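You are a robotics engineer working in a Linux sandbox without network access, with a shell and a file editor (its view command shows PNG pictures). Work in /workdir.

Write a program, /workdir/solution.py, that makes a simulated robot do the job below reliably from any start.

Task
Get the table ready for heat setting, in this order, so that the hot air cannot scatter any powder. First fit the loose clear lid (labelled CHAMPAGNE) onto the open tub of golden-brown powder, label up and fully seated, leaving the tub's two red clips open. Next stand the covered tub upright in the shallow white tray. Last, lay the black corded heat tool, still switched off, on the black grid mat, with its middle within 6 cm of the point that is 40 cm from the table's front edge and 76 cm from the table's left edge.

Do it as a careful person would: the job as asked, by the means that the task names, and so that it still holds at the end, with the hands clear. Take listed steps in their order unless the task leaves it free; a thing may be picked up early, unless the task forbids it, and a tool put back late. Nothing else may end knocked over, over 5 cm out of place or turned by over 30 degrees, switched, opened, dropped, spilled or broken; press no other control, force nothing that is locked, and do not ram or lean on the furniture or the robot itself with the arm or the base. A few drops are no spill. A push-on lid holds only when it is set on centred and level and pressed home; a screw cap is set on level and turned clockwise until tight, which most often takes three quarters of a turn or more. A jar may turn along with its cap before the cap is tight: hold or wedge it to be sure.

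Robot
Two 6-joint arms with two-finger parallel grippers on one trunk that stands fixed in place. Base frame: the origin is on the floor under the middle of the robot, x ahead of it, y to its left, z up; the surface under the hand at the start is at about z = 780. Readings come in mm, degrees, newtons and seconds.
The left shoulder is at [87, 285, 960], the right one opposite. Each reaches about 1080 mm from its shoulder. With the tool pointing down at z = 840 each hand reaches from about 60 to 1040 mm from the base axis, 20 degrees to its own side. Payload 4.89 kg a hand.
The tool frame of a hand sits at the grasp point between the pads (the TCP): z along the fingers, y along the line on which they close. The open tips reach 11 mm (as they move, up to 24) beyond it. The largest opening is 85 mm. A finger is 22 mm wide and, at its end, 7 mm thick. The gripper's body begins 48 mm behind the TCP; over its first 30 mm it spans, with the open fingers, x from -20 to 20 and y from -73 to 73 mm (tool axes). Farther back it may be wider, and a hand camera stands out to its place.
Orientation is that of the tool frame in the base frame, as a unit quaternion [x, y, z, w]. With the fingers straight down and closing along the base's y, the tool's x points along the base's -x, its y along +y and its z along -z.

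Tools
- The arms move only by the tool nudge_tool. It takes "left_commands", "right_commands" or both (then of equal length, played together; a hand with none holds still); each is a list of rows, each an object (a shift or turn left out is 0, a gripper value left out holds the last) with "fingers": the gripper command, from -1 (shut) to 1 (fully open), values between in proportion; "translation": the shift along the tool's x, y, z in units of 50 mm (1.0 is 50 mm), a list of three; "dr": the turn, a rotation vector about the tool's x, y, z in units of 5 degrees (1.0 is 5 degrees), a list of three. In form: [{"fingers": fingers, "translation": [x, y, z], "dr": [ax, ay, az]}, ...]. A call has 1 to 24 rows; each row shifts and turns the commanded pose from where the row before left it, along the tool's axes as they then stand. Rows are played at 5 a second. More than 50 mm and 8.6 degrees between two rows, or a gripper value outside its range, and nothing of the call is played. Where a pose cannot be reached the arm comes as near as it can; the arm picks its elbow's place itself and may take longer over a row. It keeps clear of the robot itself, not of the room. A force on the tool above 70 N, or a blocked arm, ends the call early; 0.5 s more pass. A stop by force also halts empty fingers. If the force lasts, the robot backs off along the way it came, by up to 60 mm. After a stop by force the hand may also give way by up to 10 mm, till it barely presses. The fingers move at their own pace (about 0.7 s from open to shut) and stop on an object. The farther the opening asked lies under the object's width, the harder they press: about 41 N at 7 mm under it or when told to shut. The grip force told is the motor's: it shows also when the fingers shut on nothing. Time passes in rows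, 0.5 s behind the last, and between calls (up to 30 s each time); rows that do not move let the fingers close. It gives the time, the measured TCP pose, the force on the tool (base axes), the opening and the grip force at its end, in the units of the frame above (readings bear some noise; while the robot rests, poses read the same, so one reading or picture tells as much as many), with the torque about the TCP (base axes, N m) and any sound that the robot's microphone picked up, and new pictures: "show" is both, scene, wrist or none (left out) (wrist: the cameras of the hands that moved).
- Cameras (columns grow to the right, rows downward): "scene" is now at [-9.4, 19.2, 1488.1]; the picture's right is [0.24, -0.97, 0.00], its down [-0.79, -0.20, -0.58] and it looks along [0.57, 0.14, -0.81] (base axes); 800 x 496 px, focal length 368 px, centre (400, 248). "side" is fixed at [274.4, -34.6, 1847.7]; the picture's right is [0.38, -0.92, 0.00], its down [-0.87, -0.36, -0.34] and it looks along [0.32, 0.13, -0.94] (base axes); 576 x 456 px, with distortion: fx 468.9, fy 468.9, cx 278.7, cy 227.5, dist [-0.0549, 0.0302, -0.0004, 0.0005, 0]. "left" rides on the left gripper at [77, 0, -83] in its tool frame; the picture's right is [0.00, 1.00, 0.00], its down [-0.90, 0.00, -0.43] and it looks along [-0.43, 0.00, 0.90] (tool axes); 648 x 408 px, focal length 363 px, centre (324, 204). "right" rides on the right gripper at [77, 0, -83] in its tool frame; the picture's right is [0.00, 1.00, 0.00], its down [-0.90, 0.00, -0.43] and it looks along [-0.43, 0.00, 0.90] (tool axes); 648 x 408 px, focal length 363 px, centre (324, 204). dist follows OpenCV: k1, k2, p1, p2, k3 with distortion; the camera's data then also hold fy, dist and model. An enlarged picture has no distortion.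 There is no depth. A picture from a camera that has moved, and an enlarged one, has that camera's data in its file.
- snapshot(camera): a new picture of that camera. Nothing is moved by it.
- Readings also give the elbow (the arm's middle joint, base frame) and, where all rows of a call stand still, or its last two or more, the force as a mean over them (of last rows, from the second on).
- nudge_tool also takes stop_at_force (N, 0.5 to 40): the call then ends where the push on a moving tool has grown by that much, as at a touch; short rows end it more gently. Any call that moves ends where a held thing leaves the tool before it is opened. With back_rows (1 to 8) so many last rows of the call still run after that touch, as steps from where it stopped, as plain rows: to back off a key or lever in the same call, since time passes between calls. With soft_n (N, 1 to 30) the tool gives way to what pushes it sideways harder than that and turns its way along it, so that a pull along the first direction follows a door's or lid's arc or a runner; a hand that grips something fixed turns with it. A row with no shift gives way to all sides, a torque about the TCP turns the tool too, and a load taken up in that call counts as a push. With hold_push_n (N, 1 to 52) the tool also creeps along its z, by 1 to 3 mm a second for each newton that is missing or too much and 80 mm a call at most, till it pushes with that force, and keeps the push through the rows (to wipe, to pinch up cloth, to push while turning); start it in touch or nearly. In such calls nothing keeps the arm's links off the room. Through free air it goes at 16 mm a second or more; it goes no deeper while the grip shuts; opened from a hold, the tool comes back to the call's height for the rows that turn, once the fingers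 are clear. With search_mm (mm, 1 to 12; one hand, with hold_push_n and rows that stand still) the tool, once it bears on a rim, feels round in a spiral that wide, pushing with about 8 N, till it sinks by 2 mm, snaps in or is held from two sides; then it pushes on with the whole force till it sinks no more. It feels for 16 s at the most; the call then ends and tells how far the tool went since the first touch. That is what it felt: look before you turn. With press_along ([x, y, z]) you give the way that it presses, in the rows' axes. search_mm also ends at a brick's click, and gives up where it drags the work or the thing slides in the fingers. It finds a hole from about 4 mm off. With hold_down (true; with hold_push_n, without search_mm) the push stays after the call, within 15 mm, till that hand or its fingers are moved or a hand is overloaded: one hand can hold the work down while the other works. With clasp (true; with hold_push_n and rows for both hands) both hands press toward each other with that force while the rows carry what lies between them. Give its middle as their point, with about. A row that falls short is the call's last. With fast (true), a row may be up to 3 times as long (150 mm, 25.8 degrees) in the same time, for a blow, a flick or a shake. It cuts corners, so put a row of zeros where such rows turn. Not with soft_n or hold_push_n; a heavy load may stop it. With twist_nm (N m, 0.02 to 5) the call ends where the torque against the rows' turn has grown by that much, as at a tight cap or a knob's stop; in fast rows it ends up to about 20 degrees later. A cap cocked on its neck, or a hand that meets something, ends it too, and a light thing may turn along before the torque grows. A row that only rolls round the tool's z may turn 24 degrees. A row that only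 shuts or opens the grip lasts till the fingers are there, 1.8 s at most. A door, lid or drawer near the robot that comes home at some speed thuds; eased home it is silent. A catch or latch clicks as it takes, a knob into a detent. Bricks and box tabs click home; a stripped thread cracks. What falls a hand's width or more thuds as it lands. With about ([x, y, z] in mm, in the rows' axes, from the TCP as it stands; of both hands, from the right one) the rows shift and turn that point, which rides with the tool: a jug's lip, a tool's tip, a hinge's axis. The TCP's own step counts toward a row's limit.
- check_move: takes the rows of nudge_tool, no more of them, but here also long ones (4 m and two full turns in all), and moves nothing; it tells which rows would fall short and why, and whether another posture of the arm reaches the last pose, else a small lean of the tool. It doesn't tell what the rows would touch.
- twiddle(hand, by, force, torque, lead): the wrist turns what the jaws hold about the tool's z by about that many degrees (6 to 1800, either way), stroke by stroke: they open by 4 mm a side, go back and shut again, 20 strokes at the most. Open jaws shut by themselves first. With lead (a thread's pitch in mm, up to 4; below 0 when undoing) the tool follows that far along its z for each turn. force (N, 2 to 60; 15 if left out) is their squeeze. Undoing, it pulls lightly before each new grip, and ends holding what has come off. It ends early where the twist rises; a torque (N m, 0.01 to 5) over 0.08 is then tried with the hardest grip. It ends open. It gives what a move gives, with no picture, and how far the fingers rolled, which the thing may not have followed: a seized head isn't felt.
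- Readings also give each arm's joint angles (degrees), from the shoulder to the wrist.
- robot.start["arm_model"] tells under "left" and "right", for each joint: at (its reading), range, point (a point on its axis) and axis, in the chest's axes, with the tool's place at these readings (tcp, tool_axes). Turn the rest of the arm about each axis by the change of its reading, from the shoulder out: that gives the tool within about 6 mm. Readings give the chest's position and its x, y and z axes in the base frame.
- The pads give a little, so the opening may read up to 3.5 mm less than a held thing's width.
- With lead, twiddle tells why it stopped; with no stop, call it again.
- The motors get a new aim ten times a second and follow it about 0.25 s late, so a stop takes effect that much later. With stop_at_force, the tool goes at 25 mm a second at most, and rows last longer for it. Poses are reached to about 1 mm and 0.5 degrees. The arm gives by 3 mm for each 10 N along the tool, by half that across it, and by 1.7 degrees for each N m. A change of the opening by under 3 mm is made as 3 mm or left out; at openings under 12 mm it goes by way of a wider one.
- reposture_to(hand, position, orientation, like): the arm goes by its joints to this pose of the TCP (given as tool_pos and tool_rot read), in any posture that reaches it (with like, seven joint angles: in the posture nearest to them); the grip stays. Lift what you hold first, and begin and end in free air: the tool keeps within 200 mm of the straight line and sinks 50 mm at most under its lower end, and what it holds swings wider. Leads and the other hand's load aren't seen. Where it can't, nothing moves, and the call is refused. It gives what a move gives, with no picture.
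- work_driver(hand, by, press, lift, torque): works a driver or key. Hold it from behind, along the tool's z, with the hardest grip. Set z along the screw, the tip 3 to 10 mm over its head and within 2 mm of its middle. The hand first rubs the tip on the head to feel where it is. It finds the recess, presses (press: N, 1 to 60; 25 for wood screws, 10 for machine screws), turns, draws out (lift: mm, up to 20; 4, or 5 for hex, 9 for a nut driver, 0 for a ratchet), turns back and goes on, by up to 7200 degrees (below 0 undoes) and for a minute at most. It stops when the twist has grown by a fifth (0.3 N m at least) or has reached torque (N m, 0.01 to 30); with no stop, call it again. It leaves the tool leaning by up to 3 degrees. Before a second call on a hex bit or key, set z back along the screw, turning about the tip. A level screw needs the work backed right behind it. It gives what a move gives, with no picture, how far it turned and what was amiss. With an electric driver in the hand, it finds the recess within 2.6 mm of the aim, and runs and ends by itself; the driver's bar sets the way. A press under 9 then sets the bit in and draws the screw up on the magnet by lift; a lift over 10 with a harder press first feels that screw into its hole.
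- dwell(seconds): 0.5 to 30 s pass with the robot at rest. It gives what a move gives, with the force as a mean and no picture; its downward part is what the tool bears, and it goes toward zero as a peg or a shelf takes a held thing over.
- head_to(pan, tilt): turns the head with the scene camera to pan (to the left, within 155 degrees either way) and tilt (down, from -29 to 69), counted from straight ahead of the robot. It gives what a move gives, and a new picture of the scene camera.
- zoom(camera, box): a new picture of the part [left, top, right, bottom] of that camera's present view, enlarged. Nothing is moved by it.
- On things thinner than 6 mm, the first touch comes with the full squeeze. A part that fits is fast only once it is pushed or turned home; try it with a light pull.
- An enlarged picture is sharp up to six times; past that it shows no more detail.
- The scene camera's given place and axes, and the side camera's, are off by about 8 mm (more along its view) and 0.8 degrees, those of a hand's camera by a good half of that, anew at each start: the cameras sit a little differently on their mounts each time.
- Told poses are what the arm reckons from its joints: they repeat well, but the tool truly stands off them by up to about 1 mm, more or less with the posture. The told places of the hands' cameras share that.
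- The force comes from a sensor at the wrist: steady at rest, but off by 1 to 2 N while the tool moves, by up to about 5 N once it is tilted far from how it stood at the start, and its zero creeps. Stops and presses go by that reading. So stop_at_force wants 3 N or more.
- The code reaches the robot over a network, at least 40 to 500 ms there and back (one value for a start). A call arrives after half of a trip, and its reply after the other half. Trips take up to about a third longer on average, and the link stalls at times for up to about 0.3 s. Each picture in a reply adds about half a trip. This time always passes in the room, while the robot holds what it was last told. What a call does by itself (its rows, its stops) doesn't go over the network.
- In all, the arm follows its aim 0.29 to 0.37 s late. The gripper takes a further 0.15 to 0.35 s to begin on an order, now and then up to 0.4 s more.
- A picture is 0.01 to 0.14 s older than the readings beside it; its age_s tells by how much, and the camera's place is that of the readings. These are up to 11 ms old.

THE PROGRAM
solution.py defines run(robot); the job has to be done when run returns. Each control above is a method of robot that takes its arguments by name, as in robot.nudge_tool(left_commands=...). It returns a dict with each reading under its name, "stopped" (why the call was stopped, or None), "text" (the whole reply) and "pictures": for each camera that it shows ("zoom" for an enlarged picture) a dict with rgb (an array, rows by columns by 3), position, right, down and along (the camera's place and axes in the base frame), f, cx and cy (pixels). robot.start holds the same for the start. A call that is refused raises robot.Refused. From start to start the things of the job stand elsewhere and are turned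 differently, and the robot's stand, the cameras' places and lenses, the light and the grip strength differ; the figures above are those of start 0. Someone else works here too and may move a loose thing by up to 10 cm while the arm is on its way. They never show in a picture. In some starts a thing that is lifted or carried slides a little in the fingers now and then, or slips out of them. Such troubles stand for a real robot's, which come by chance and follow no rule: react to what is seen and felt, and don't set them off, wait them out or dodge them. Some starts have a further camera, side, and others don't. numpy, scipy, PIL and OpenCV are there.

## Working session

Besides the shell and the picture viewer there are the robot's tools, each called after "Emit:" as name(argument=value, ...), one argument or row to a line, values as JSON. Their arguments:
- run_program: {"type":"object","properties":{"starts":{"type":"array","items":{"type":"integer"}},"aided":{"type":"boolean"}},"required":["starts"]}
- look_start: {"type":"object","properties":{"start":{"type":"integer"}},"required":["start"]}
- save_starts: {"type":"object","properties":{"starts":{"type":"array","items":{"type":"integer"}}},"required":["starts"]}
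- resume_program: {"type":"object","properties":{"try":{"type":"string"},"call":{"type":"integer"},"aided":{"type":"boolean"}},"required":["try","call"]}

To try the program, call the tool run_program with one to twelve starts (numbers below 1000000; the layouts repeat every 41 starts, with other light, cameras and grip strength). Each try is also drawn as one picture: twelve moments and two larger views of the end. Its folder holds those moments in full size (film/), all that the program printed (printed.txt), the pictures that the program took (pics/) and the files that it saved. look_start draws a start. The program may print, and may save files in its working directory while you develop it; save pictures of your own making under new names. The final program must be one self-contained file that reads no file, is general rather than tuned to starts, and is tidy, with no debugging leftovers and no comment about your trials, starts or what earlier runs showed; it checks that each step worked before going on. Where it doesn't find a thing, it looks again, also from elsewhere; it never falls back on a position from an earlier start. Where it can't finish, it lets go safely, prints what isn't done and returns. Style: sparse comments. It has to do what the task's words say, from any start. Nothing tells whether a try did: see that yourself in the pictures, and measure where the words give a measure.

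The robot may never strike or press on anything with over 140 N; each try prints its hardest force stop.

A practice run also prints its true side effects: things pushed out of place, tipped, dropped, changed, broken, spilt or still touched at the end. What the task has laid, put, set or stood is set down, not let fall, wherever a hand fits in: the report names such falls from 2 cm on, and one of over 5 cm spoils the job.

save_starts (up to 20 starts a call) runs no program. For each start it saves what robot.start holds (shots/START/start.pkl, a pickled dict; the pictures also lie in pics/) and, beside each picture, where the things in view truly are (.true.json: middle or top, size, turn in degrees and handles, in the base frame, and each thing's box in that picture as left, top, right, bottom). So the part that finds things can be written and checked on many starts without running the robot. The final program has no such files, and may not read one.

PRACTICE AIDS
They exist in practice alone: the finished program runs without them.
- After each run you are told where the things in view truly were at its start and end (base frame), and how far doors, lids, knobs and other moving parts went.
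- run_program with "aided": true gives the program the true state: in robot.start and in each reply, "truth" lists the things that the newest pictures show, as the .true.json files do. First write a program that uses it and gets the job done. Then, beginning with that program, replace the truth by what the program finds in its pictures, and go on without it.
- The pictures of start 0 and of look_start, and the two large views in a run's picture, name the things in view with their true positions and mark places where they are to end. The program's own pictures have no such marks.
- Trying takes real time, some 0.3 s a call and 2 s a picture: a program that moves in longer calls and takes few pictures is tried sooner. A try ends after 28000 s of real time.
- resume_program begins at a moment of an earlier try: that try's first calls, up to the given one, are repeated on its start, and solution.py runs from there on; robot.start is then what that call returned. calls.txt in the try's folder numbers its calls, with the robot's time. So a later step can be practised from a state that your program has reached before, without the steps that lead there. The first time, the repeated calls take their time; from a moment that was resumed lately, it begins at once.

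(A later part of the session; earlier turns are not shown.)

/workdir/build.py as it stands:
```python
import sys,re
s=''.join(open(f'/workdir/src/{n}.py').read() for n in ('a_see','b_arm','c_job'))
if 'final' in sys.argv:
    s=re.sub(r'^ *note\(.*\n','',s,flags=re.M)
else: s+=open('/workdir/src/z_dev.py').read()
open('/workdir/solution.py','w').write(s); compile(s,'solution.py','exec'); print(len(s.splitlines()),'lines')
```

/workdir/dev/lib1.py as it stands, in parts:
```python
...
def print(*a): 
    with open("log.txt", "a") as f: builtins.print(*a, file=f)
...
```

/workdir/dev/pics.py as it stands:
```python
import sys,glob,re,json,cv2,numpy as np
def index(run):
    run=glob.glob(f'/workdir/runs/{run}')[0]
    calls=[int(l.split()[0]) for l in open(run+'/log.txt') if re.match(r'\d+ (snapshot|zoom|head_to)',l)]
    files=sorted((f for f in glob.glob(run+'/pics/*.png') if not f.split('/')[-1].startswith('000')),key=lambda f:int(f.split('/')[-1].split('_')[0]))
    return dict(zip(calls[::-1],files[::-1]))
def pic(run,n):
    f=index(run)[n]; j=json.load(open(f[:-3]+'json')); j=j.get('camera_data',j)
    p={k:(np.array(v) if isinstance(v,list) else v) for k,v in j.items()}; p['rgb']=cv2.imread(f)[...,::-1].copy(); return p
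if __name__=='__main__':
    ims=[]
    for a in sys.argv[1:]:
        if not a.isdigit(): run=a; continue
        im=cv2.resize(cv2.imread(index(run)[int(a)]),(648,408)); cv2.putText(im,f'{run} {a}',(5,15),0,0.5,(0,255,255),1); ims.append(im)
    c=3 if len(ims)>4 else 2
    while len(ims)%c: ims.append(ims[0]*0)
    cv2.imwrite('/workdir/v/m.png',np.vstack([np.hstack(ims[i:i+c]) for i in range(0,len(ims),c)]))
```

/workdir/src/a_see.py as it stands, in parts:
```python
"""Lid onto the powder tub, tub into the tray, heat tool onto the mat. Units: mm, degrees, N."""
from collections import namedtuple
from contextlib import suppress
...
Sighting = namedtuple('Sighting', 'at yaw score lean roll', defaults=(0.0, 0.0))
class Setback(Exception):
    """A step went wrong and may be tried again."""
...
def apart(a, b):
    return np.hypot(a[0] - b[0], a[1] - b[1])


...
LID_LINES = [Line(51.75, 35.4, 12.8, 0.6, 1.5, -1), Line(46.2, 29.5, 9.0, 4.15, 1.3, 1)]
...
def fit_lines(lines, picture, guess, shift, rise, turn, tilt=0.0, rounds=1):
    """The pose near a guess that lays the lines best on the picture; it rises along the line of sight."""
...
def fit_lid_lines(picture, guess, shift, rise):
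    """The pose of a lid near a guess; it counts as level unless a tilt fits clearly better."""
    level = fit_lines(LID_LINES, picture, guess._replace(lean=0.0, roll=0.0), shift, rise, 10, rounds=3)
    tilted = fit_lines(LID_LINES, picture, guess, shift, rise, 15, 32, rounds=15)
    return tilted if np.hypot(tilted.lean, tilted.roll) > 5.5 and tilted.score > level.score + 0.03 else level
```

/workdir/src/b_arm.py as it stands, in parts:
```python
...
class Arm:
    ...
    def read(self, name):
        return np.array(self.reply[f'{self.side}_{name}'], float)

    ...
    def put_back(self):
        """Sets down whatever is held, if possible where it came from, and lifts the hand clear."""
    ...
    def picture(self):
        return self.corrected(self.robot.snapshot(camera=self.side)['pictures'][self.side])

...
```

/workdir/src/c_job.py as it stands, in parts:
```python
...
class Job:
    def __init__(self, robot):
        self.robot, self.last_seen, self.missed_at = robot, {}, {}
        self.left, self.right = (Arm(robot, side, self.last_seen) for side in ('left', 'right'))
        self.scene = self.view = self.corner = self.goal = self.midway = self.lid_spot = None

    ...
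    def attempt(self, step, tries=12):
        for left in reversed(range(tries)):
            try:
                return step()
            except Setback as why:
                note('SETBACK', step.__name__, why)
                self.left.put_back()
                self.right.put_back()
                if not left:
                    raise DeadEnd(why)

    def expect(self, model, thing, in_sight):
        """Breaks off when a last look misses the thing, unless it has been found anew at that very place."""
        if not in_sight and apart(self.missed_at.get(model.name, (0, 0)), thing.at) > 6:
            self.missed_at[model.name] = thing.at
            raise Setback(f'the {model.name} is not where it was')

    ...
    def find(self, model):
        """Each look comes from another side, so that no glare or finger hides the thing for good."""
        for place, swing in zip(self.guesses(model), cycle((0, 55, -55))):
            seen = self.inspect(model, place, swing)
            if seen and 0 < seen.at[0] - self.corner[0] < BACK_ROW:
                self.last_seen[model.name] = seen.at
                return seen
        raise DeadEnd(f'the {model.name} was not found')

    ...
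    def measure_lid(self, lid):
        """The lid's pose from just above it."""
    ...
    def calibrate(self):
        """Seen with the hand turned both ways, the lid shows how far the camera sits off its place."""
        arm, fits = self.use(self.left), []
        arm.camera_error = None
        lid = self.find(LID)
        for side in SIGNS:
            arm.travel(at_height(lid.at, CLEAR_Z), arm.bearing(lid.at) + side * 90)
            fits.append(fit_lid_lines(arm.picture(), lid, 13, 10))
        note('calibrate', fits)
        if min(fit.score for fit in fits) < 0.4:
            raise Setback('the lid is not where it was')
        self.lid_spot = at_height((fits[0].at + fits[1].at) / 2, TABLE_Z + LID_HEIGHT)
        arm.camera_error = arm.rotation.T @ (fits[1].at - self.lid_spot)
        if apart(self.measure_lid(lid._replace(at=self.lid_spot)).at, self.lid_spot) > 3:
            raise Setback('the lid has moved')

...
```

```bash
cd /workdir && python3 - <<'EOF'
p='src/c_job.py'; s=open(p).read()
def rep(a,b):
    global s
    assert s.count(a)==1,a
    s=s.replace(a,b)
rep("fits.append(fit_lid_lines(arm.picture(), lid, 13, 10))","fits.append(fit_lines(LID_LINES, arm.picture(), lid, 30, 10, 6, rounds=14))")
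rep("if apart(self.measure_lid(lid._replace(at=self.lid_spot)).at, self.lid_spot) > 3:\n            raise Setback('the lid has moved')",
    "if np.linalg.norm(self.measure_lid(lid._replace(at=self.lid_spot)).at - self.lid_spot) > 2.5:\n            raise Setback('the views of the lid disagree')")
rep("        self.robot, self.last_seen, self.missed_at = robot, {}, {}\n","        self.robot, self.last_seen, self.missed_at, self.swings = robot, {}, {}, deque((0, 55, -55))\n")
rep("                self.right.put_back()\n                if not left:","                self.right.put_back()\n                self.swings.rotate()\n                if not left:")
rep("cycle((0, 55, -55))","cycle(self.swings)")
rep("(0, 0)), thing.at) > 6:","(0, 0)), thing.at) > 15:")
open(p,'w').write(s)
p='src/a_see.py'; s=open(p).read()
rep("from collections import namedtuple","from collections import deque, namedtuple")
open(p,'w').write(s)
EOF
python3 build.py
cat > dev/t15.py <<'EOF'
import sys,re,glob,time; sys.path[:0]=['dev','src']
from pics import pic as rpic, index
from a_see import *
from multiprocessing import Pool
cv2.setNumThreads(1)
def job(run):
    n=0; shots=[]
    for l in open(f'runs/{run}/log.txt'):
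        m=re.match(r'(\d+) (\w+)',l)
        if m: n=int(m[1])
        if m and m[2]=='snapshot': shots.append(n)
        m=re.match(r'  # spot .*\) \(\[(.*?)\] (\S+) (\S+)',l)
        if m: g=Sighting(np.array(m[1].split(),float),float(m[2]),0)
        if '# calibrate' in l: break
    t=time.time(); out=run
    for k in shots[-2:]:
        p=rpic(run,k); p['position']=np.array(p['position'],float)
        f=[fit_lines(LID_LINES,p,g._replace(at=g.at+d),30,10,6,rounds=14) for d in ((0,0,0),(9,-8,3))]
        out+=f' {np.round(f[0].at,1)} {f[0].score:.2f} d{np.linalg.norm(f[0].at-f[1].at):.1f}'
    return out+f' {time.time()-t:.0f}s'
with Pool(2) as P: print('\n'.join(P.map(job,[r.split('/')[-1] for r in sorted(glob.glob('runs/01[67]*'))])))
EOF
python3 dev/t15.py
```

```text
896 lines
016_start1 [5.685e+02 3.000e-01 7.860e+02] 0.69 d0.0 [ 5.727e+02 -1.000e-01  7.857e+02] 0.68 d0.0 6s
016_start1020 [524.5  -1.1 802.7] 0.68 d0.0 [515.2  -1.6 803.3] 0.71 d0.0 5s
016_start1022 [ 5.185e+02 -2.000e-01  7.922e+02] 0.71 d0.1 [521.    2.4 792.5] 0.70 d0.0 6s
016_start21 [573.2  48.4 788.5] 0.77 d0.0 [567.9  52.2 788.6] 0.80 d0.1 5s
016_start28 [469.2   1.4 793.3] 0.81 d0.0 [468.   -2.2 793.1] 0.80 d0.0 6s
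016_start29 [572.    0.9 791.7] 0.83 d0.1 [565.6   1.1 791.2] 0.83 d0.0 6s
016_start40 [472.2  51.2 788.3] 0.78 d0.1 [468.6  50.1 788.5] 0.79 d0.0 6s
016_start8 [524.9  -6.5 788.5] 0.81 d0.1 [513.1   5.8 788.8] 0.83 d0.0 6s
017_start2052 [571.1   3.7 787.6] 0.77 d0.0 [567.   -3.  787.6] 0.77 d0.0 7s
017_start2053 [518.1  -3.9 787.3] 0.83 d0.1 [523.7   2.8 787.3] 0.82 d0.0 6s
017_start2054 [524.8   3.8 789.9] 0.84 d0.1 [514.9  -4.8 790. ] 0.85 d0.0 7s
017_start2055 [569.6  55.  795.5] 0.75 d0.1 [569.8  45.3 795.4] 0.76 d0.0 6s
017_start2056 [520.2   1.8 786.1] 0.79 d0.1 [5.201e+02 7.000e-01 7.857e+02] 0.80 d0.1 6s
017_start2059 [569.1  -1.1 793.5] 0.81 d0.0 [572.3   3.  793.2] 0.80 d0.0 6s
017_start2060 [574.8   1.  793.9] 0.80 d0.1 [568.7  -1.3 793.9] 0.81 d0.0 6s
017_start2061 [513.8 -57.6 791.7] 0.82 d0.0 [523.8 -44.6 792.1] 0.82 d0.1 5s
017_start2063 [520.8  45.  792.3] 0.71 d0.0 [518.8  55.3 792.3] 0.71 d0.0 6s
017_start2064 [519.2 -59.3 798.8] 0.85 d0.0 [521.7 -42.9 798.3] 0.86 d0.0 6s
017_start2065 [522.5 -51.1 798.6] 0.71 d0.0 [519.3 -49.2 798.7] 0.72 d0.0 6s
017_start2071 [569.4  47.9 789.9] 0.78 d0.0 [571.2  49.2 790. ] 0.78 d0.0 6s
```

Emit:
run_program(
  starts=[2064,2050,2066,2067,2068,2069,2070,2073,2075,2076,2077,2080],
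)

```text
start 2064: the program ran to its end; ended at 275 s after 132 calls; force stops 0; side effects: none; picture: runs/018_start2064/film.png
truly, at the start (base frame, mm): champagne powder tub middle [750.0, -23.0, 807.0], turned 85.0 degrees; powder catch tray middle [486.0, 405.0, 791.0], turned -118.0 degrees; heat tool middle [556.0, -404.0, 805.0], turned -103.0 degrees; glass mat top [740.0, 195.0, 786.0], turned -90.0 degrees; powder spoon middle [650.0, -235.0, 787.0], turned 82.0 degrees; heat tool switch middle [555.0, -407.0, 835.0], slid to 0.0 (shut 0.0, open 8.0); left clip middle [746.0, -74.0, 822.0], turned to 62.0 degrees (shut 0.0, open 95.0); champagne tub lid middle [520.0, -50.0, 786.0], turned -65.0 degrees; fine brush middle [635.0, -410.0, 785.0], turned -88.0 degrees; clear ink lid middle [845.0, -235.0, 793.0], turned -86.0 degrees; clear ink pad middle [845.0, -235.0, 787.0], turned -86.0 degrees; right clip middle [754.0, 29.0, 816.0], turned to 96.0 degrees (shut 0.0, open 95.0); long acrylic block middle [835.0, -340.0, 789.0], turned -87.0 degrees; birthday stamp middle [835.0, -340.0, 781.0], turned 93.0 degrees; thank you stamp middle [700.0, 419.0, 788.0], turned -90.0 degrees; love stamp middle [718.0, 427.0, 788.0], turned -90.0 degrees
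truly, at the end (base frame, mm): champagne powder tub middle [488.0, 404.0, 805.0], turned 152.0 degrees; powder catch tray middle [486.0, 405.0, 791.0], turned -118.0 degrees; heat tool middle [750.0, 195.0, 811.0], turned -75.0 degrees; glass mat top [740.0, 195.0, 786.0], turned -90.0 degrees; kraft gift tag middle [660.0, 765.0, 780.0], its own corners [[635.0, 791.0, 780.0], [640.0, 721.0, 780.0], [686.0, 725.0, 780.0], [681.0, 794.0, 780.0]], 100% lying open; fine brush middle [635.0, -410.0, 785.0], turned -88.0 degrees; white gift tag middle [660.0, 875.0, 780.0], its own corners [[640.0, 905.0, 780.0], [634.0, 835.0, 780.0], [679.0, 831.0, 780.0], [686.0, 901.0, 780.0]], 100% lying open; blank cream card middle [665.0, 650.0, 780.0], its own corners [[635.0, 697.0, 780.0], [629.0, 607.0, 780.0], [695.0, 603.0, 780.0], [701.0, 692.0, 780.0]], 100% lying open
truly, parts that move: heat tool switch slides from 0 (shut) to 8 (open) mm: 0 at the start, 0 to 0 on the way, 0 at the end; left clip turns from 0 (shut) to 95 (open) degrees: 62 at the start, 62 to 68.9 on the way, 68.9 at the end; right clip turns from 0 (shut) to 95 (open) degrees: 96 at the start, 96 to 96 on the way, 96 at the end; spare tub left clip turns from 0 (shut) to 95 (open) degrees: -0 at the start, -0 to -0 on the way, -0 at the end; buttons tub left clip turns from 0 (shut) to 95 (open) degrees: -0 at the start, -0 to -0 on the way, -0 at the end
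Done.

start 2050: the program ran to its end; ended at 237 s after 110 calls; force stops 0; side effects: none; picture: runs/018_start2050/film.png
truly, at the start (base frame, mm): champagne powder tub middle [871.0, 128.0, 807.0], turned -154.0 degrees; powder catch tray middle [488.0, 383.0, 791.0], turned 116.0 degrees; heat tool middle [522.0, -269.0, 805.0], turned -117.0 degrees; glass mat top [740.0, 245.0, 786.0], turned -90.0 degrees; powder spoon middle [650.0, -185.0, 787.0], turned 82.0 degrees; heat tool switch middle [521.0, -272.0, 835.0], slid to 0.0 (shut 0.0, open 8.0); champagne tub lid middle [520.0, 0.0, 786.0], turned -65.0 degrees; big dandelion stamp middle [729.0, 419.0, 788.0], turned -90.0 degrees; thank you stamp middle [700.0, 469.0, 788.0], turned -90.0 degrees; second dandelion stamp middle [730.0, 438.0, 788.0], turned -90.0 degrees; clear ink lid middle [845.0, -185.0, 793.0], turned -86.0 degrees; clear ink pad middle [845.0, -185.0, 787.0], turned -86.0 degrees; puffball stamp middle [783.0, 432.0, 788.0], turned -90.0 degrees; clear stamp sheet middle [758.0, 467.0, 786.0], turned -66.0 degrees; fine brush middle [635.0, -360.0, 785.0], turned -88.0 degrees; right clip middle [824.0, 104.0, 816.0], turned to 96.0 degrees (shut 0.0, open 95.0)
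truly, at the end (base frame, mm): champagne powder tub middle [488.0, 382.0, 805.0], turned -153.0 degrees; powder catch tray middle [488.0, 383.0, 791.0], turned 116.0 degrees; heat tool middle [740.0, 232.0, 811.0], turned -82.0 degrees; glass mat top [740.0, 245.0, 786.0], turned -90.0 degrees; kraft gift tag middle [660.0, 815.0, 780.0], its own corners [[635.0, 841.0, 780.0], [640.0, 771.0, 780.0], [686.0, 775.0, 780.0], [681.0, 844.0, 780.0]], 100% lying open; blank cream card middle [665.0, 700.0, 780.0], its own corners [[635.0, 747.0, 780.0], [629.0, 657.0, 780.0], [695.0, 653.0, 780.0], [701.0, 742.0, 780.0]], 100% lying open; white gift tag middle [660.0, 925.0, 780.0], its own corners [[640.0, 955.0, 780.0], [634.0, 885.0, 780.0], [679.0, 881.0, 780.0], [686.0, 951.0, 780.0]], 100% lying open; fine brush middle [635.0, -360.0, 785.0], turned -88.0 degrees
truly, parts that move: heat tool switch slides from 0 (shut) to 8 (open) mm: 0 at the start, 0 to 0 on the way, 0 at the end; right clip turns from 0 (shut) to 95 (open) degrees: 96 at the start, 96 to 96 on the way, 96 at the end; left clip turns from 0 (shut) to 95 (open) degrees: 62 at the start, 62 to 64.7 on the way, 64.7 at the end; buttons tub left clip turns from 0 (shut) to 95 (open) degrees: -0 at the start, -0 to -0 on the way, -0 at the end; spare tub left clip turns from 0 (shut) to 95 (open) degrees: -0 at the start, -0 to -0 on the way, -0 at the end
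Done.

start 2066: the program ran to its end; ended at 275 s after 125 calls; force stops 0; side effects: none; picture: runs/018_start2066/film.png
truly, at the start (base frame, mm): champagne powder tub middle [746.0, 169.0, 807.0], turned 10.0 degrees; powder catch tray middle [383.0, 490.0, 791.0], turned 66.0 degrees; heat tool middle [767.0, -414.0, 805.0], turned 54.0 degrees; glass mat top [690.0, 295.0, 786.0], turned -90.0 degrees; big dandelion stamp middle [679.0, 469.0, 788.0], turned -90.0 degrees; thank you stamp middle [650.0, 519.0, 788.0], turned -90.0 degrees; second dandelion stamp middle [680.0, 488.0, 788.0], turned -90.0 degrees; love stamp middle [668.0, 527.0, 788.0], turned -90.0 degrees; clear stamp sheet middle [708.0, 517.0, 786.0], turned -66.0 degrees; hello stamp middle [689.0, 541.0, 788.0], turned -90.0 degrees; powder spoon middle [600.0, -135.0, 787.0], turned 82.0 degrees; wish stamp middle [726.0, 551.0, 788.0], turned -90.0 degrees; flower mug sticker middle [792.0, 418.0, 788.0], turned -90.0 degrees; floral paper panel middle [819.0, 433.0, 787.0], its own corners [[747.0, 474.0, 786.0], [759.0, 375.0, 786.0], [892.0, 391.0, 787.0], [880.0, 490.0, 787.0]], 100% lying open; green dandelion panel middle [821.0, 431.0, 787.0], its own corners [[761.0, 465.0, 787.0], [767.0, 388.0, 787.0], [881.0, 397.0, 787.0], [875.0, 474.0, 787.0]], 100% lying open; champagne tub lid middle [470.0, 50.0, 786.0], turned -65.0 degrees
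truly, at the end (base frame, mm): champagne powder tub middle [384.0, 491.0, 805.0], turned 157.0 degrees; powder catch tray middle [383.0, 490.0, 791.0], turned 66.0 degrees; heat tool middle [692.0, 309.0, 811.0], turned -74.0 degrees; glass mat top [690.0, 295.0, 786.0], turned -90.0 degrees; blank cream card middle [615.0, 750.0, 780.0], its own corners [[585.0, 797.0, 780.0], [579.0, 707.0, 780.0], [645.0, 703.0, 780.0], [651.0, 792.0, 780.0]], 100% lying open; kraft gift tag middle [610.0, 865.0, 780.0], its own corners [[585.0, 891.0, 780.0], [590.0, 821.0, 780.0], [636.0, 825.0, 780.0], [631.0, 894.0, 780.0]], 100% lying open; blank black card middle [615.0, 635.0, 780.0], its own corners [[580.0, 674.0, 780.0], [584.0, 592.0, 780.0], [650.0, 596.0, 780.0], [646.0, 678.0, 780.0]], 100% lying open; champagne tub lid middle [384.0, 491.0, 823.0], turned -24.0 degrees; right clip middle [335.0, 512.0, 814.0], turned to 96.0 degrees (shut 0.0, open 95.0); white gift tag middle [610.0, 975.0, 780.0], its own corners [[590.0, 1005.0, 780.0], [584.0, 935.0, 780.0], [629.0, 931.0, 780.0], [636.0, 1001.0, 780.0]], 100% lying open; left clip middle [430.0, 471.0, 820.0], turned to 63.2 degrees (shut 0.0, open 95.0); thanks wood stamp middle [705.0, 860.0, 793.0], turned -84.0 degrees; coral ink lid middle [720.0, 750.0, 793.0], turned -94.0 degrees; coral ink pad middle [720.0, 750.0, 787.0], turned -94.0 degrees; fine brush middle [585.0, -310.0, 785.0], turned -88.0 degrees
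truly, parts that move: left clip turns from 0 (shut) to 95 (open) degrees: 62 at the start, 62 to 63.2 on the way, 63.2 at the end; right clip turns from 0 (shut) to 95 (open) degrees: 96 at the start, 96 to 96 on the way, 96 at the end; buttons tub left clip turns from 0 (shut) to 95 (open) degrees: -0 at the start, -0 to -0 on the way, -0 at the end; spare tub left clip turns from 0 (shut) to 95 (open) degrees: -0 at the start, -0 to -0 on the way, -0 at the end; heat tool switch slides from 0 (shut) to 8 (open) mm: 0 at the start, 0 to 0 on the way, 0 at the end; stamp cleaner spray trigger turns from 0 (shut) to 20 (open) degrees: -0 at the start, -0 to -0 on the way, -0 at the end
Done.

start 2067: the program ran to its end; ended at 260 s after 142 calls; force stops 0; side effects: none; picture: runs/018_start2067/film.png
truly, at the start (base frame, mm): champagne powder tub middle [924.0, 232.0, 807.0], turned 91.0 degrees; powder catch tray middle [414.0, 174.0, 791.0], turned -38.0 degrees; heat tool middle [673.0, -322.0, 805.0], turned -85.0 degrees; glass mat top [690.0, 195.0, 786.0], turned -90.0 degrees; dandelion seed stamp middle [668.0, 356.0, 788.0], turned -90.0 degrees; big dandelion stamp middle [679.0, 369.0, 788.0], turned -90.0 degrees; second dandelion stamp middle [680.0, 388.0, 788.0], turned -90.0 degrees; puffball stamp middle [733.0, 382.0, 788.0], turned -90.0 degrees; thank you stamp middle [650.0, 419.0, 788.0], turned -90.0 degrees; clear stamp sheet middle [708.0, 417.0, 786.0], turned -66.0 degrees; love stamp middle [668.0, 427.0, 788.0], turned -90.0 degrees; flower mug sticker middle [792.0, 318.0, 788.0], turned -90.0 degrees; hello stamp middle [689.0, 441.0, 788.0], turned -90.0 degrees; floral paper panel middle [819.0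, 333.0, 787.0], its own corners [[747.0, 374.0, 786.0], [759.0, 275.0, 786.0], [891.0, 291.0, 787.0], [880.0, 390.0, 787.0]], 100% lying open; green dandelion panel middle [821.0, 331.0, 787.0], its own corners [[761.0, 365.0, 787.0], [767.0, 288.0, 787.0], [881.0, 297.0, 787.0], [875.0, 374.0, 787.0]], 100% lying open; wish stamp middle [726.0, 451.0, 788.0], turned -90.0 degrees
truly, at the end (base frame, mm): champagne powder tub middle [415.0, 175.0, 805.0], turned 53.0 degrees; powder catch tray middle [414.0, 174.0, 791.0], turned -38.0 degrees; heat tool middle [695.0, 203.0, 811.0], turned -75.0 degrees; glass mat top [690.0, 195.0, 786.0], turned -90.0 degrees; kraft gift tag middle [610.0, 765.0, 780.0], its own corners [[585.0, 791.0, 780.0], [590.0, 721.0, 780.0], [636.0, 725.0, 780.0], [631.0, 794.0, 780.0]], 100% lying open; fine brush middle [585.0, -410.0, 785.0], turned -88.0 degrees; white gift tag middle [610.0, 875.0, 780.0], its own corners [[590.0, 905.0, 780.0], [584.0, 835.0, 780.0], [629.0, 831.0, 780.0], [636.0, 901.0, 780.0]], 100% lying open; blank cream card middle [615.0, 650.0, 780.0], its own corners [[585.0, 697.0, 780.0], [579.0, 607.0, 780.0], [645.0, 603.0, 780.0], [651.0, 692.0, 780.0]], 100% lying open; thanks wood stamp middle [705.0, 760.0, 793.0], turned -84.0 degrees; handmade wood stamp middle [710.0, 850.0, 793.0], turned -98.0 degrees; coral ink lid middle [720.0, 650.0, 793.0], turned -94.0 degrees
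truly, parts that move: heat tool switch slides from 0 (shut) to 8 (open) mm: 0 at the start, 0 to 0 on the way, 0 at the end; right clip turns from 0 (shut) to 95 (open) degrees: 96 at the start, 96 to 96 on the way, 96 at the end; left clip turns from 0 (shut) to 95 (open) degrees: 62 at the start, 62 to 65.3 on the way, 65.3 at the end; buttons tub left clip turns from 0 (shut) to 95 (open) degrees: -0 at the start, -0 to -0 on the way, -0 at the end
Done.

start 2068: the program ran to its end; ended at 481 s after 229 calls; force stops 0; side effects: none; picture: runs/018_start2068/film.png
truly, at the start (base frame, mm): champagne powder tub middle [1005.0, 166.0, 807.0], turned 76.0 degrees; powder catch tray middle [490.0, 279.0, 791.0], turned 26.0 degrees; heat tool middle [838.0, -374.0, 805.0], turned -5.0 degrees; glass mat top [790.0, 295.0, 786.0], turned -90.0 degrees; powder spoon middle [700.0, -135.0, 787.0], turned 82.0 degrees; fine brush middle [685.0, -310.0, 785.0], turned -88.0 degrees; champagne tub lid middle [570.0, 50.0, 786.0], turned -65.0 degrees; heat tool switch middle [841.0, -374.0, 835.0], slid to 0.0 (shut 0.0, open 8.0)
truly, at the end (base frame, mm): champagne powder tub middle [489.0, 279.0, 805.0], turned 117.0 degrees; powder catch tray middle [490.0, 279.0, 791.0], turned 26.0 degrees; heat tool middle [795.0, 297.0, 811.0], turned -72.0 degrees; glass mat top [790.0, 295.0, 786.0], turned -90.0 degrees; blank cream card middle [715.0, 750.0, 780.0], its own corners [[685.0, 797.0, 780.0], [679.0, 707.0, 780.0], [745.0, 703.0, 780.0], [751.0, 793.0, 780.0]], 100% lying open; kraft gift tag middle [710.0, 865.0, 780.0], its own corners [[685.0, 891.0, 780.0], [690.0, 821.0, 780.0], [736.0, 825.0, 780.0], [731.0,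 895.0, 780.0]], 100% lying open
truly, parts that move: heat tool switch slides from 0 (shut) to 8 (open) mm: 0 at the start, 0 to 0 on the way, 0 at the end; left clip turns from 0 (shut) to 95 (open) degrees: 62 at the start, 62 to 62.9 on the way, 62.9 at the end; right clip turns from 0 (shut) to 95 (open) degrees: 96 at the start, 96 to 96 on the way, 96 at the end; buttons tub left clip turns from 0 (shut) to 95 (open) degrees: -0 at the start, -0 to -0 on the way, -0 at the end; spare tub left clip turns from 0 (shut) to 95 (open) degrees: -0 at the start, -0 to -0 on the way, -0 at the end; buttons tub right clip turns from 0 (shut) to 95 (open) degrees: -0 at the start, -0 to -0 on the way, -0 at the end; stamp cleaner spray trigger turns from 0 (shut) to 20 (open) degrees: -0 at the start, -0 to -0 on the way, -0 at the end
SETBACK lay_tool the heat tool slipped out of the hand
SETBACK lay_tool the heat tool slipped out of the hand
SETBACK lay_tool the heat tool slipped out of the hand
SETBACK lay_tool the heat tool slipped out of the hand
SETBACK lay_tool the heat tool is not where it was
SETBACK lay_tool the heat tool slipped out of the hand
Done.

start 2069: the program ran to its end; ended at 298 s after 152 calls; force stops 0; side effects: none; picture: runs/018_start2069/film.png
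truly, at the start (base frame, mm): champagne powder tub middle [880.0, 60.0, 807.0], turned -117.0 degrees; powder catch tray middle [444.0, 421.0, 791.0], turned 26.0 degrees; heat tool middle [747.0, -243.0, 805.0], turned 90.0 degrees; glass mat top [740.0, 295.0, 786.0], turned -90.0 degrees; powder spoon middle [650.0, -135.0, 787.0], turned 82.0 degrees; heat tool switch middle [747.0, -240.0, 835.0], slid to 0.0 (shut 0.0, open 8.0); big dandelion stamp middle [729.0, 469.0, 788.0], turned -90.0 degrees; fine brush middle [635.0, -310.0, 785.0], turned -88.0 degrees; second dandelion stamp middle [730.0, 488.0, 788.0], turned -90.0 degrees; thank you stamp middle [700.0, 519.0, 788.0], turned -90.0 degrees; love stamp middle [718.0, 527.0, 788.0], turned -90.0 degrees; champagne tub lid middle [520.0, 50.0, 786.0], turned -65.0 degrees; clear stamp sheet middle [758.0, 517.0, 786.0], turned -66.0 degrees; flower mug sticker middle [842.0, 418.0, 788.0], turned -90.0 degrees; hello stamp middle [739.0, 541.0, 788.0], turned -90.0 degrees; floral paper panel middle [869.0, 433.0, 787.0], its own corners [[797.0, 474.0, 786.0], [809.0, 375.0, 786.0], [942.0, 391.0, 787.0], [930.0, 490.0, 787.0]], 100% lying open
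truly, at the end (base frame, mm): champagne powder tub middle [444.0, 421.0, 805.0], turned -65.0 degrees; powder catch tray middle [444.0, 421.0, 791.0], turned 26.0 degrees; heat tool middle [734.0, 301.0, 811.0], turned -71.0 degrees; glass mat top [740.0, 295.0, 786.0], turned -90.0 degrees; blank cream card middle [665.0, 750.0, 780.0], its own corners [[635.0, 797.0, 780.0], [629.0, 707.0, 780.0], [695.0, 703.0, 780.0], [701.0, 792.0, 780.0]], 100% lying open; kraft gift tag middle [660.0, 865.0, 780.0], its own corners [[635.0, 891.0, 780.0], [640.0, 821.0, 780.0], [686.0, 825.0, 780.0], [681.0, 894.0, 780.0]], 100% lying open; left clip middle [423.0, 467.0, 820.0], turned to 63.5 degrees (shut 0.0, open 95.0); blank black card middle [665.0, 635.0, 780.0], its own corners [[630.0, 674.0, 780.0], [634.0, 592.0, 780.0], [700.0, 596.0, 780.0], [696.0, 678.0, 780.0]], 100% lying open; white gift tag middle [660.0, 975.0, 780.0], its own corners [[640.0, 1005.0, 780.0], [634.0, 935.0, 780.0], [679.0, 931.0, 780.0], [686.0, 1001.0, 780.0]], 100% lying open
truly, parts that move: heat tool switch slides from 0 (shut) to 8 (open) mm: 0 at the start, 0 to 0 on the way, 0 at the end; right clip turns from 0 (shut) to 95 (open) degrees: 96 at the start, 96 to 96 on the way, 96 at the end; left clip turns from 0 (shut) to 95 (open) degrees: 62 at the start, 62 to 63.5 on the way, 63.5 at the end; buttons tub left clip turns from 0 (shut) to 95 (open) degrees: -0 at the start, -0 to -0 on the way, -0 at the end; spare tub left clip turns from 0 (shut) to 95 (open) degrees: -0 at the start, -0 to -0 on the way, -0 at the end
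SETBACK fit_lid the tub is not where it was
Done.

start 2070: the program ran to its end; ended at 273 s after 144 calls; force stops 0; side effects: none; picture: runs/018_start2070/film.png
truly, at the start (base frame, mm): champagne powder tub middle [1029.0, 175.0, 807.0], turned 5.0 degrees; powder catch tray middle [449.0, 496.0, 791.0], turned 88.0 degrees; heat tool middle [743.0, -487.0, 805.0], turned 108.0 degrees; glass mat top [740.0, 245.0, 786.0], turned -90.0 degrees; powder spoon middle [650.0, -185.0, 787.0], turned 82.0 degrees; big dandelion stamp middle [729.0, 419.0, 788.0], turned -90.0 degrees; thank you stamp middle [700.0, 469.0, 788.0], turned -90.0 degrees; second dandelion stamp middle [730.0, 438.0, 788.0], turned -90.0 degrees; fine brush middle [635.0, -360.0, 785.0], turned -88.0 degrees; clear ink lid middle [845.0, -185.0, 793.0], turned -86.0 degrees; love stamp middle [718.0, 477.0, 788.0], turned -90.0 degrees; clear ink pad middle [845.0, -185.0, 787.0], turned -86.0 degrees; long acrylic block middle [835.0, -290.0, 789.0], turned -87.0 degrees; birthday stamp middle [835.0, -290.0, 781.0], turned 93.0 degrees; clear stamp sheet middle [758.0, 467.0, 786.0], turned -66.0 degrees; hello stamp middle [739.0, 491.0, 788.0], turned -90.0 degrees
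truly, at the end (base frame, mm): champagne powder tub middle [449.0, 495.0, 805.0], turned 178.0 degrees; powder catch tray middle [449.0, 496.0, 791.0], turned 88.0 degrees; heat tool middle [740.0, 239.0, 811.0], turned -79.0 degrees; glass mat top [740.0, 245.0, 786.0], turned -90.0 degrees; kraft gift tag middle [660.0, 815.0, 780.0], its own corners [[635.0, 841.0, 780.0], [640.0, 771.0, 780.0], [686.0, 775.0, 780.0], [681.0, 844.0, 780.0]], 100% lying open; champagne tub lid middle [449.0, 495.0, 823.0], turned -2.0 degrees; right clip middle [396.0, 497.0, 814.0], turned to 96.0 degrees (shut 0.0, open 95.0); blank cream card middle [665.0, 700.0, 780.0], its own corners [[635.0, 747.0, 780.0], [629.0, 657.0, 780.0], [695.0, 653.0, 780.0], [701.0, 742.0, 780.0]], 100% lying open; left clip middle [500.0, 493.0, 819.0], turned to 68.1 degrees (shut 0.0, open 95.0); white gift tag middle [660.0, 925.0, 780.0], its own corners [[640.0, 955.0, 780.0], [634.0, 885.0, 780.0], [679.0, 881.0, 780.0], [686.0, 951.0, 780.0]], 100% lying open; fine brush middle [635.0, -360.0, 785.0], turned -88.0 degrees; blank black card middle [665.0, 585.0, 780.0], its own corners [[630.0, 624.0, 780.0], [634.0, 542.0, 780.0], [700.0, 546.0, 780.0], [696.0, 628.0, 780.0]], 100% lying open
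truly, parts that move: heat tool switch slides from 0 (shut) to 8 (open) mm: 0 at the start, 0 to 0 on the way, 0 at the end; left clip turns from 0 (shut) to 95 (open) degrees: 62 at the start, 62 to 68.1 on the way, 68.1 at the end; buttons tub left clip turns from 0 (shut) to 95 (open) degrees: -0 at the start, -0 to -0 on the way, -0 at the end; right clip turns from 0 (shut) to 95 (open) degrees: 96 at the start, 96 to 96 on the way, 96 at the end; spare tub left clip turns from 0 (shut) to 95 (open) degrees: -0 at the start, -0 to -0 on the way, -0 at the end; buttons tub right clip turns from 0 (shut) to 95 (open) degrees: -0 at the start, -0 to -0 on the way, -0 at the end; spare tub right clip turns from 0 (shut) to 95 (open) degrees: -0 at the start, -0 to -0 on the way, -0 at the end; stamp cleaner spray trigger turns from 0 (shut) to 20 (open) degrees: -0 at the start, -0 to -0 on the way, -0 at the end
Done.

start 2073: the program ran to its end; ended at 250 s after 128 calls; force stops 0; side effects: none; picture: runs/018_start2073/film.png
truly, at the start (base frame, mm): champagne powder tub middle [681.0, 47.0, 807.0], turned -65.0 degrees; powder catch tray middle [475.0, 381.0, 791.0], turned 63.0 degrees; heat tool middle [836.0, -508.0, 805.0], turned -78.0 degrees; glass mat top [740.0, 245.0, 786.0], turned -90.0 degrees; powder spoon middle [650.0, -185.0, 787.0], turned 82.0 degrees; left clip middle [660.0, 93.0, 822.0], turned to 62.0 degrees (shut 0.0, open 95.0); fine brush middle [635.0, -360.0, 785.0], turned -88.0 degrees; champagne tub lid middle [520.0, 0.0, 786.0], turned -65.0 degrees; big dandelion stamp middle [729.0, 419.0, 788.0], turned -90.0 degrees; second dandelion stamp middle [730.0, 438.0, 788.0], turned -90.0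 degrees; thank you stamp middle [700.0, 469.0, 788.0], turned -90.0 degrees; love stamp middle [718.0, 477.0, 788.0], turned -90.0 degrees; right clip middle [703.0, -1.0, 816.0], turned to 96.0 degrees (shut 0.0, open 95.0); clear stamp sheet middle [758.0, 467.0, 786.0], turned -66.0 degrees; hello stamp middle [739.0, 491.0, 788.0], turned -90.0 degrees; flower mug sticker middle [842.0, 368.0, 788.0], turned -90.0 degrees
truly, at the end (base frame, mm): champagne powder tub middle [473.0, 380.0, 805.0], turned -26.0 degrees; powder catch tray middle [475.0, 381.0, 791.0], turned 63.0 degrees; heat tool middle [737.0, 243.0, 811.0], turned -76.0 degrees; glass mat top [740.0, 245.0, 786.0], turned -90.0 degrees; kraft gift tag middle [660.0, 815.0, 780.0], its own corners [[635.0, 841.0, 780.0], [640.0, 771.0, 780.0], [686.0, 775.0, 780.0], [681.0, 844.0, 780.0]], 100% lying open; blank cream card middle [665.0, 700.0, 780.0], its own corners [[635.0, 747.0, 780.0], [629.0, 657.0, 780.0], [695.0, 653.0, 780.0], [701.0, 742.0, 780.0]], 100% lying open; white gift tag middle [660.0, 925.0, 780.0], its own corners [[640.0, 955.0, 780.0], [634.0, 885.0, 780.0], [679.0, 881.0, 780.0], [686.0, 951.0, 780.0]], 100% lying open; fine brush middle [635.0, -360.0, 785.0], turned -88.0 degrees
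truly, parts that move: left clip turns from 0 (shut) to 95 (open) degrees: 62 at the start, 62 to 62.5 on the way, 62.5 at the end; right clip turns from 0 (shut) to 95 (open) degrees: 96 at the start, 96 to 96 on the way, 96 at the end; heat tool switch slides from 0 (shut) to 8 (open) mm: 0 at the start, 0 to 0 on the way, 0 at the end; stamp cleaner spray trigger turns from 0 (shut) to 20 (open) degrees: -0 at the start, -0 to -0 on the way, -0 at the end; spare tub left clip turns from 0 (shut) to 95 (open) degrees: -0 at the start, -0 to -0 on the way, -0 at the end; buttons tub left clip turns from 0 (shut) to 95 (open) degrees: -0 at the start, -0 to -0 on the way, -0 at the end
Done.

start 2075: the program ran to its end; ended at 297 s after 149 calls; force stops 0; side effects: none; picture: runs/018_start2075/film.png
truly, at the start (base frame, mm): champagne powder tub middle [948.0, 300.0, 807.0], turned 21.0 degrees; powder catch tray middle [432.0, 170.0, 791.0], turned -4.0 degrees; heat tool middle [668.0, -345.0, 805.0], turned -87.0 degrees; glass mat top [690.0, 245.0, 786.0], turned -90.0 degrees; powder spoon middle [600.0, -185.0, 787.0], turned 82.0 degrees; champagne tub lid middle [470.0, 0.0, 786.0], turned -65.0 degrees; big dandelion stamp middle [679.0, 419.0, 788.0], turned -90.0 degrees; second dandelion stamp middle [680.0, 438.0, 788.0], turned -90.0 degrees; thank you stamp middle [650.0, 469.0, 788.0], turned -90.0 degrees; heat tool switch middle [668.0, -348.0, 835.0], slid to 0.0 (shut 0.0, open 8.0); clear ink lid middle [795.0, -185.0, 793.0], turned -86.0 degrees; love stamp middle [668.0, 477.0, 788.0], turned -90.0 degrees; clear ink pad middle [795.0, -185.0, 787.0], turned -86.0 degrees; clear stamp sheet middle [708.0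, 467.0, 786.0], turned -66.0 degrees; flower mug sticker middle [792.0, 368.0, 788.0], turned -90.0 degrees; fine brush middle [585.0, -360.0, 785.0], turned -88.0 degrees
truly, at the end (base frame, mm): champagne powder tub middle [430.0, 169.0, 805.0], turned 86.0 degrees; powder catch tray middle [432.0, 170.0, 791.0], turned -4.0 degrees; heat tool middle [694.0, 254.0, 811.0], turned -75.0 degrees; glass mat top [690.0, 245.0, 786.0], turned -90.0 degrees; kraft gift tag middle [610.0, 815.0, 780.0], its own corners [[585.0, 841.0, 780.0], [590.0, 771.0, 780.0], [636.0, 775.0, 780.0], [631.0, 844.0, 780.0]], 100% lying open; blank cream card middle [615.0, 700.0, 780.0], its own corners [[585.0, 747.0, 780.0], [579.0, 657.0, 780.0], [645.0, 653.0, 780.0], [651.0, 742.0, 780.0]], 100% lying open; white gift tag middle [610.0, 925.0, 780.0], its own corners [[590.0, 955.0, 780.0], [584.0, 885.0, 780.0], [629.0, 881.0, 780.0], [636.0, 951.0, 780.0]], 100% lying open; fine brush middle [585.0, -360.0, 785.0], turned -88.0 degrees; thanks wood stamp middle [705.0, 810.0, 793.0], turned -84.0 degrees; blank black card middle [615.0, 585.0, 780.0], its own corners [[580.0, 624.0, 780.0], [584.0, 542.0, 780.0], [650.0, 546.0, 780.0], [646.0, 628.0, 780.0]], 100% lying open; coral ink lid middle [720.0, 700.0, 793.0], turned -94.0 degrees; handmade wood stamp middle [710.0, 900.0, 793.0], turned -98.0 degrees; coral ink pad middle [720.0, 700.0, 787.0], turned -94.0 degrees
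truly, parts that move: heat tool switch slides from 0 (shut) to 8 (open) mm: 0 at the start, 0 to 0 on the way, 0 at the end; left clip turns from 0 (shut) to 95 (open) degrees: 62 at the start, 62 to 68 on the way, 68 at the end; right clip turns from 0 (shut) to 95 (open) degrees: 96 at the start, 96 to 96 on the way, 96 at the end; buttons tub left clip turns from 0 (shut) to 95 (open) degrees: -0 at the start, -0 to -0 on the way, -0 at the end; stamp cleaner spray trigger turns from 0 (shut) to 20 (open) degrees: -0 at the start, -0 to -0 on the way, -0 at the end
SETBACK lay_tool the heat tool slipped out of the hand
Done.

start 2076: the program ran to its end; ended at 360 s after 199 calls; force stops 0; side effects: none; picture: runs/018_start2076/film.png
truly, at the start (base frame, mm): champagne powder tub middle [983.0, 16.0, 807.0], turned -4.0 degrees; powder catch tray middle [414.0, 154.0, 791.0], turned -67.0 degrees; heat tool middle [842.0, -524.0, 805.0], turned 24.0 degrees; glass mat top [740.0, 195.0, 786.0], turned -90.0 degrees; powder spoon middle [650.0, -235.0, 787.0], turned 82.0 degrees; fine brush middle [635.0, -410.0, 785.0], turned -88.0 degrees; dandelion seed stamp middle [718.0, 356.0, 788.0], turned -90.0 degrees; big dandelion stamp middle [729.0, 369.0, 788.0], turned -90.0 degrees; second dandelion stamp middle [730.0, 388.0, 788.0], turned -90.0 degrees; thank you stamp middle [700.0, 419.0, 788.0], turned -90.0 degrees; long acrylic block middle [835.0, -340.0, 789.0], turned -87.0 degrees; love stamp middle [718.0, 427.0, 788.0], turned -90.0 degrees; clear ink lid middle [845.0, -235.0, 793.0], turned -86.0 degrees; flower mug sticker middle [842.0, 318.0, 788.0], turned -90.0 degrees; birthday stamp middle [835.0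, -340.0, 781.0], turned 93.0 degrees; clear stamp sheet middle [758.0, 417.0, 786.0], turned -66.0 degrees
truly, at the end (base frame, mm): champagne powder tub middle [412.0, 154.0, 805.0], turned 24.0 degrees; powder catch tray middle [414.0, 154.0, 791.0], turned -67.0 degrees; heat tool middle [757.0, 191.0, 810.0], turned -71.0 degrees; glass mat top [740.0, 195.0, 786.0], turned -90.0 degrees; kraft gift tag middle [660.0, 765.0, 780.0], its own corners [[635.0, 791.0, 780.0], [640.0, 721.0, 780.0], [686.0, 725.0, 780.0], [681.0, 794.0, 780.0]], 100% lying open; fine brush middle [635.0, -410.0, 785.0], turned -88.0 degrees; white gift tag middle [660.0, 875.0, 780.0], its own corners [[640.0, 905.0, 780.0], [634.0, 835.0, 780.0], [679.0, 831.0, 780.0], [686.0, 901.0, 780.0]], 100% lying open; blank cream card middle [665.0, 650.0, 780.0], its own corners [[635.0, 697.0, 780.0], [629.0, 607.0, 780.0], [695.0, 603.0, 780.0], [701.0, 692.0, 780.0]], 100% lying open
truly, parts that move: left clip turns from 0 (shut) to 95 (open) degrees: 62 at the start, 62 to 69.3 on the way, 69.3 at the end; right clip turns from 0 (shut) to 95 (open) degrees: 96 at the start, 96 to 96 on the way, 96 at the end; buttons tub left clip turns from 0 (shut) to 95 (open) degrees: -0 at the start, -0 to -0 on the way, -0 at the end; spare tub left clip turns from 0 (shut) to 95 (open) degrees: -0 at the start, -0 to -0 on the way, -0 at the end; buttons tub right clip turns from 0 (shut) to 95 (open) degrees: -0 at the start, -0 to -0 on the way, -0 at the end; spare tub right clip turns from 0 (shut) to 95 (open) degrees: -0 at the start, -0 to -0 on the way, -0 at the end; stamp cleaner spray trigger turns from 0 (shut) to 20 (open) degrees: -0 at the start, -0 to -0 on the way,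 -0 at the end; heat tool switch slides from 0 (shut) to 8 (open) mm: 0 at the start, 0 to 0.1 on the way, 0 at the end
SETBACK fit_lid the lid slipped out of the hand
SETBACK lay_tool the heat tool slipped out of the hand
Done.

start 2077: the program ran to its end; ended at 249 s after 130 calls; force stops 0; side effects: none; picture: runs/018_start2077/film.png
truly, at the start (base frame, mm): champagne powder tub middle [821.0, 286.0, 807.0], turned 143.0 degrees; powder catch tray middle [491.0, 440.0, 791.0], turned -13.0 degrees; heat tool middle [607.0, -301.0, 805.0], turned 87.0 degrees; glass mat top [790.0, 195.0, 786.0], turned -90.0 degrees; champagne tub lid middle [570.0, -50.0, 786.0], turned -65.0 degrees; heat tool switch middle [607.0, -298.0, 835.0], slid to 0.0 (shut 0.0, open 8.0); powder spoon middle [700.0, -235.0, 787.0], turned 82.0 degrees; right clip middle [779.0, 317.0, 816.0], turned to 96.0 degrees (shut 0.0, open 95.0); thank you stamp middle [750.0, 419.0, 788.0], turned -90.0 degrees; love stamp middle [768.0, 427.0, 788.0], turned -90.0 degrees; blank black card middle [715.0, 535.0, 780.0], its own corners [[680.0, 574.0, 780.0], [684.0, 492.0, 780.0], [750.0, 496.0, 780.0], [746.0, 578.0, 780.0]], 100% lying open; big dandelion stamp middle [779.0, 369.0, 788.0], turned -90.0 degrees; second dandelion stamp middle [780.0, 388.0, 788.0], turned -90.0 degrees; clear ink lid middle [895.0, -235.0, 793.0], turned -86.0 degrees; clear stamp sheet middle [808.0, 417.0, 786.0], turned -66.0 degrees; clear ink pad middle [895.0, -235.0, 787.0], turned -86.0 degrees
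truly, at the end (base frame, mm): champagne powder tub middle [491.0, 440.0, 805.0], turned 78.0 degrees; powder catch tray middle [491.0, 440.0, 791.0], turned -13.0 degrees; heat tool middle [793.0, 201.0, 811.0], turned -72.0 degrees; glass mat top [790.0, 195.0, 786.0], turned -90.0 degrees; right clip middle [502.0, 492.0, 814.0], turned to 96.0 degrees (shut 0.0, open 95.0); fine brush middle [685.0, -410.0, 785.0], turned -88.0 degrees; kraft gift tag middle [710.0, 765.0, 780.0], its own corners [[685.0, 791.0, 780.0], [690.0, 721.0, 780.0], [736.0, 725.0, 780.0], [731.0, 794.0, 780.0]], 100% lying open; white gift tag middle [710.0, 875.0, 780.0], its own corners [[690.0, 905.0, 780.0], [684.0, 835.0, 780.0], [729.0, 831.0, 780.0], [736.0, 901.0, 780.0]], 100% lying open; champagne tub lid middle [491.0, 440.0, 823.0], turned -102.0 degrees
truly, parts that move: heat tool switch slides from 0 (shut) to 8 (open) mm: 0 at the start, 0 to 0 on the way, 0 at the end; right clip turns from 0 (shut) to 95 (open) degrees: 96 at the start, 96 to 96 on the way, 96 at the end; left clip turns from 0 (shut) to 95 (open) degrees: 62 at the start, 62 to 63.8 on the way, 63.8 at the end; spare tub left clip turns from 0 (shut) to 95 (open) degrees: -0 at the start, -0 to -0 on the way, -0 at the end; buttons tub left clip turns from 0 (shut) to 95 (open) degrees: -0 at the start, -0 to -0 on the way, -0 at the end
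Done.

start 2080: the program ran to its end; ended at 286 s after 141 calls; force stops 0; side effects: none; picture: runs/018_start2080/film.png
truly, at the start (base frame, mm): champagne powder tub middle [942.0, 223.0, 807.0], turned -157.0 degrees; powder catch tray middle [422.0, 327.0, 791.0], turned 49.0 degrees; heat tool middle [723.0, -401.0, 805.0], turned 28.0 degrees; glass mat top [690.0, 295.0, 786.0], turned -90.0 degrees; thank you stamp middle [650.0, 519.0, 788.0], turned -90.0 degrees; big dandelion stamp middle [679.0, 469.0, 788.0], turned -90.0 degrees; powder spoon middle [600.0, -135.0, 787.0], turned 82.0 degrees; second dandelion stamp middle [680.0, 488.0, 788.0], turned -90.0 degrees; love stamp middle [668.0, 527.0, 788.0], turned -90.0 degrees; hello stamp middle [689.0, 541.0, 788.0], turned -90.0 degrees; clear stamp sheet middle [708.0, 517.0, 786.0], turned -66.0 degrees; wish stamp middle [726.0, 551.0, 788.0], turned -90.0 degrees; champagne tub lid middle [470.0, 50.0, 786.0], turned -65.0 degrees; blank black card middle [615.0, 635.0, 780.0], its own corners [[580.0, 674.0, 780.0], [584.0, 592.0, 780.0], [650.0, 596.0, 780.0], [646.0, 678.0, 780.0]], 100% lying open; flower mug sticker middle [792.0, 418.0, 788.0], turned -90.0 degrees; sage ink lid middle [720.0, 635.0, 793.0], turned -85.0 degrees
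truly, at the end (base frame, mm): champagne powder tub middle [421.0, 328.0, 805.0], turned -41.0 degrees; powder catch tray middle [422.0, 327.0, 791.0], turned 49.0 degrees; heat tool middle [696.0, 280.0, 811.0], turned -70.0 degrees; glass mat top [690.0, 295.0, 786.0], turned -90.0 degrees; blank cream card middle [615.0, 750.0, 780.0], its own corners [[585.0, 797.0, 780.0], [579.0, 707.0, 780.0], [645.0, 703.0, 780.0], [651.0, 792.0, 780.0]], 100% lying open; kraft gift tag middle [610.0, 865.0, 780.0], its own corners [[585.0, 891.0, 780.0], [590.0, 821.0, 780.0], [636.0, 825.0, 780.0], [631.0, 894.0, 780.0]], 100% lying open; blank black card middle [615.0, 635.0, 780.0], its own corners [[580.0, 674.0, 780.0], [584.0, 592.0, 780.0], [650.0, 596.0, 780.0], [646.0, 678.0, 780.0]], 100% lying open; white gift tag middle [610.0, 975.0, 780.0], its own corners [[590.0, 1005.0, 780.0], [584.0, 935.0, 780.0], [629.0, 931.0, 780.0], [636.0, 1001.0, 780.0]], 100% lying open; thanks wood stamp middle [705.0, 860.0, 793.0], turned -84.0 degrees; coral ink lid middle [720.0, 750.0, 793.0], turned -94.0 degrees; coral ink pad middle [720.0, 750.0, 787.0], turned -94.0 degrees; fine brush middle [585.0, -310.0, 785.0], turned -88.0 degrees
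truly, parts that move: heat tool switch slides from 0 (shut) to 8 (open) mm: 0 at the start, 0 to 0 on the way, 0 at the end; right clip turns from 0 (shut) to 95 (open) degrees: 96 at the start, 96 to 96 on the way, 96 at the end; left clip turns from 0 (shut) to 95 (open) degrees: 62 at the start, 62 to 63.6 on the way, 63.6 at the end; buttons tub left clip turns from 0 (shut) to 95 (open) degrees: -0 at the start, -0 to -0 on the way, -0 at the end; buttons tub right clip turns from 0 (shut) to 95 (open) degrees: -0 at the start, -0 to -0 on the way, -0 at the end; spare tub left clip turns from 0 (shut) to 95 (open) degrees: -0 at the start, -0 to -0 on the way, -0 at the end; stamp cleaner spray trigger turns from 0 (shut) to 20 (open) degrees: -0 at the start, -0 to -0 on the way, -0 at the end
Done.
```

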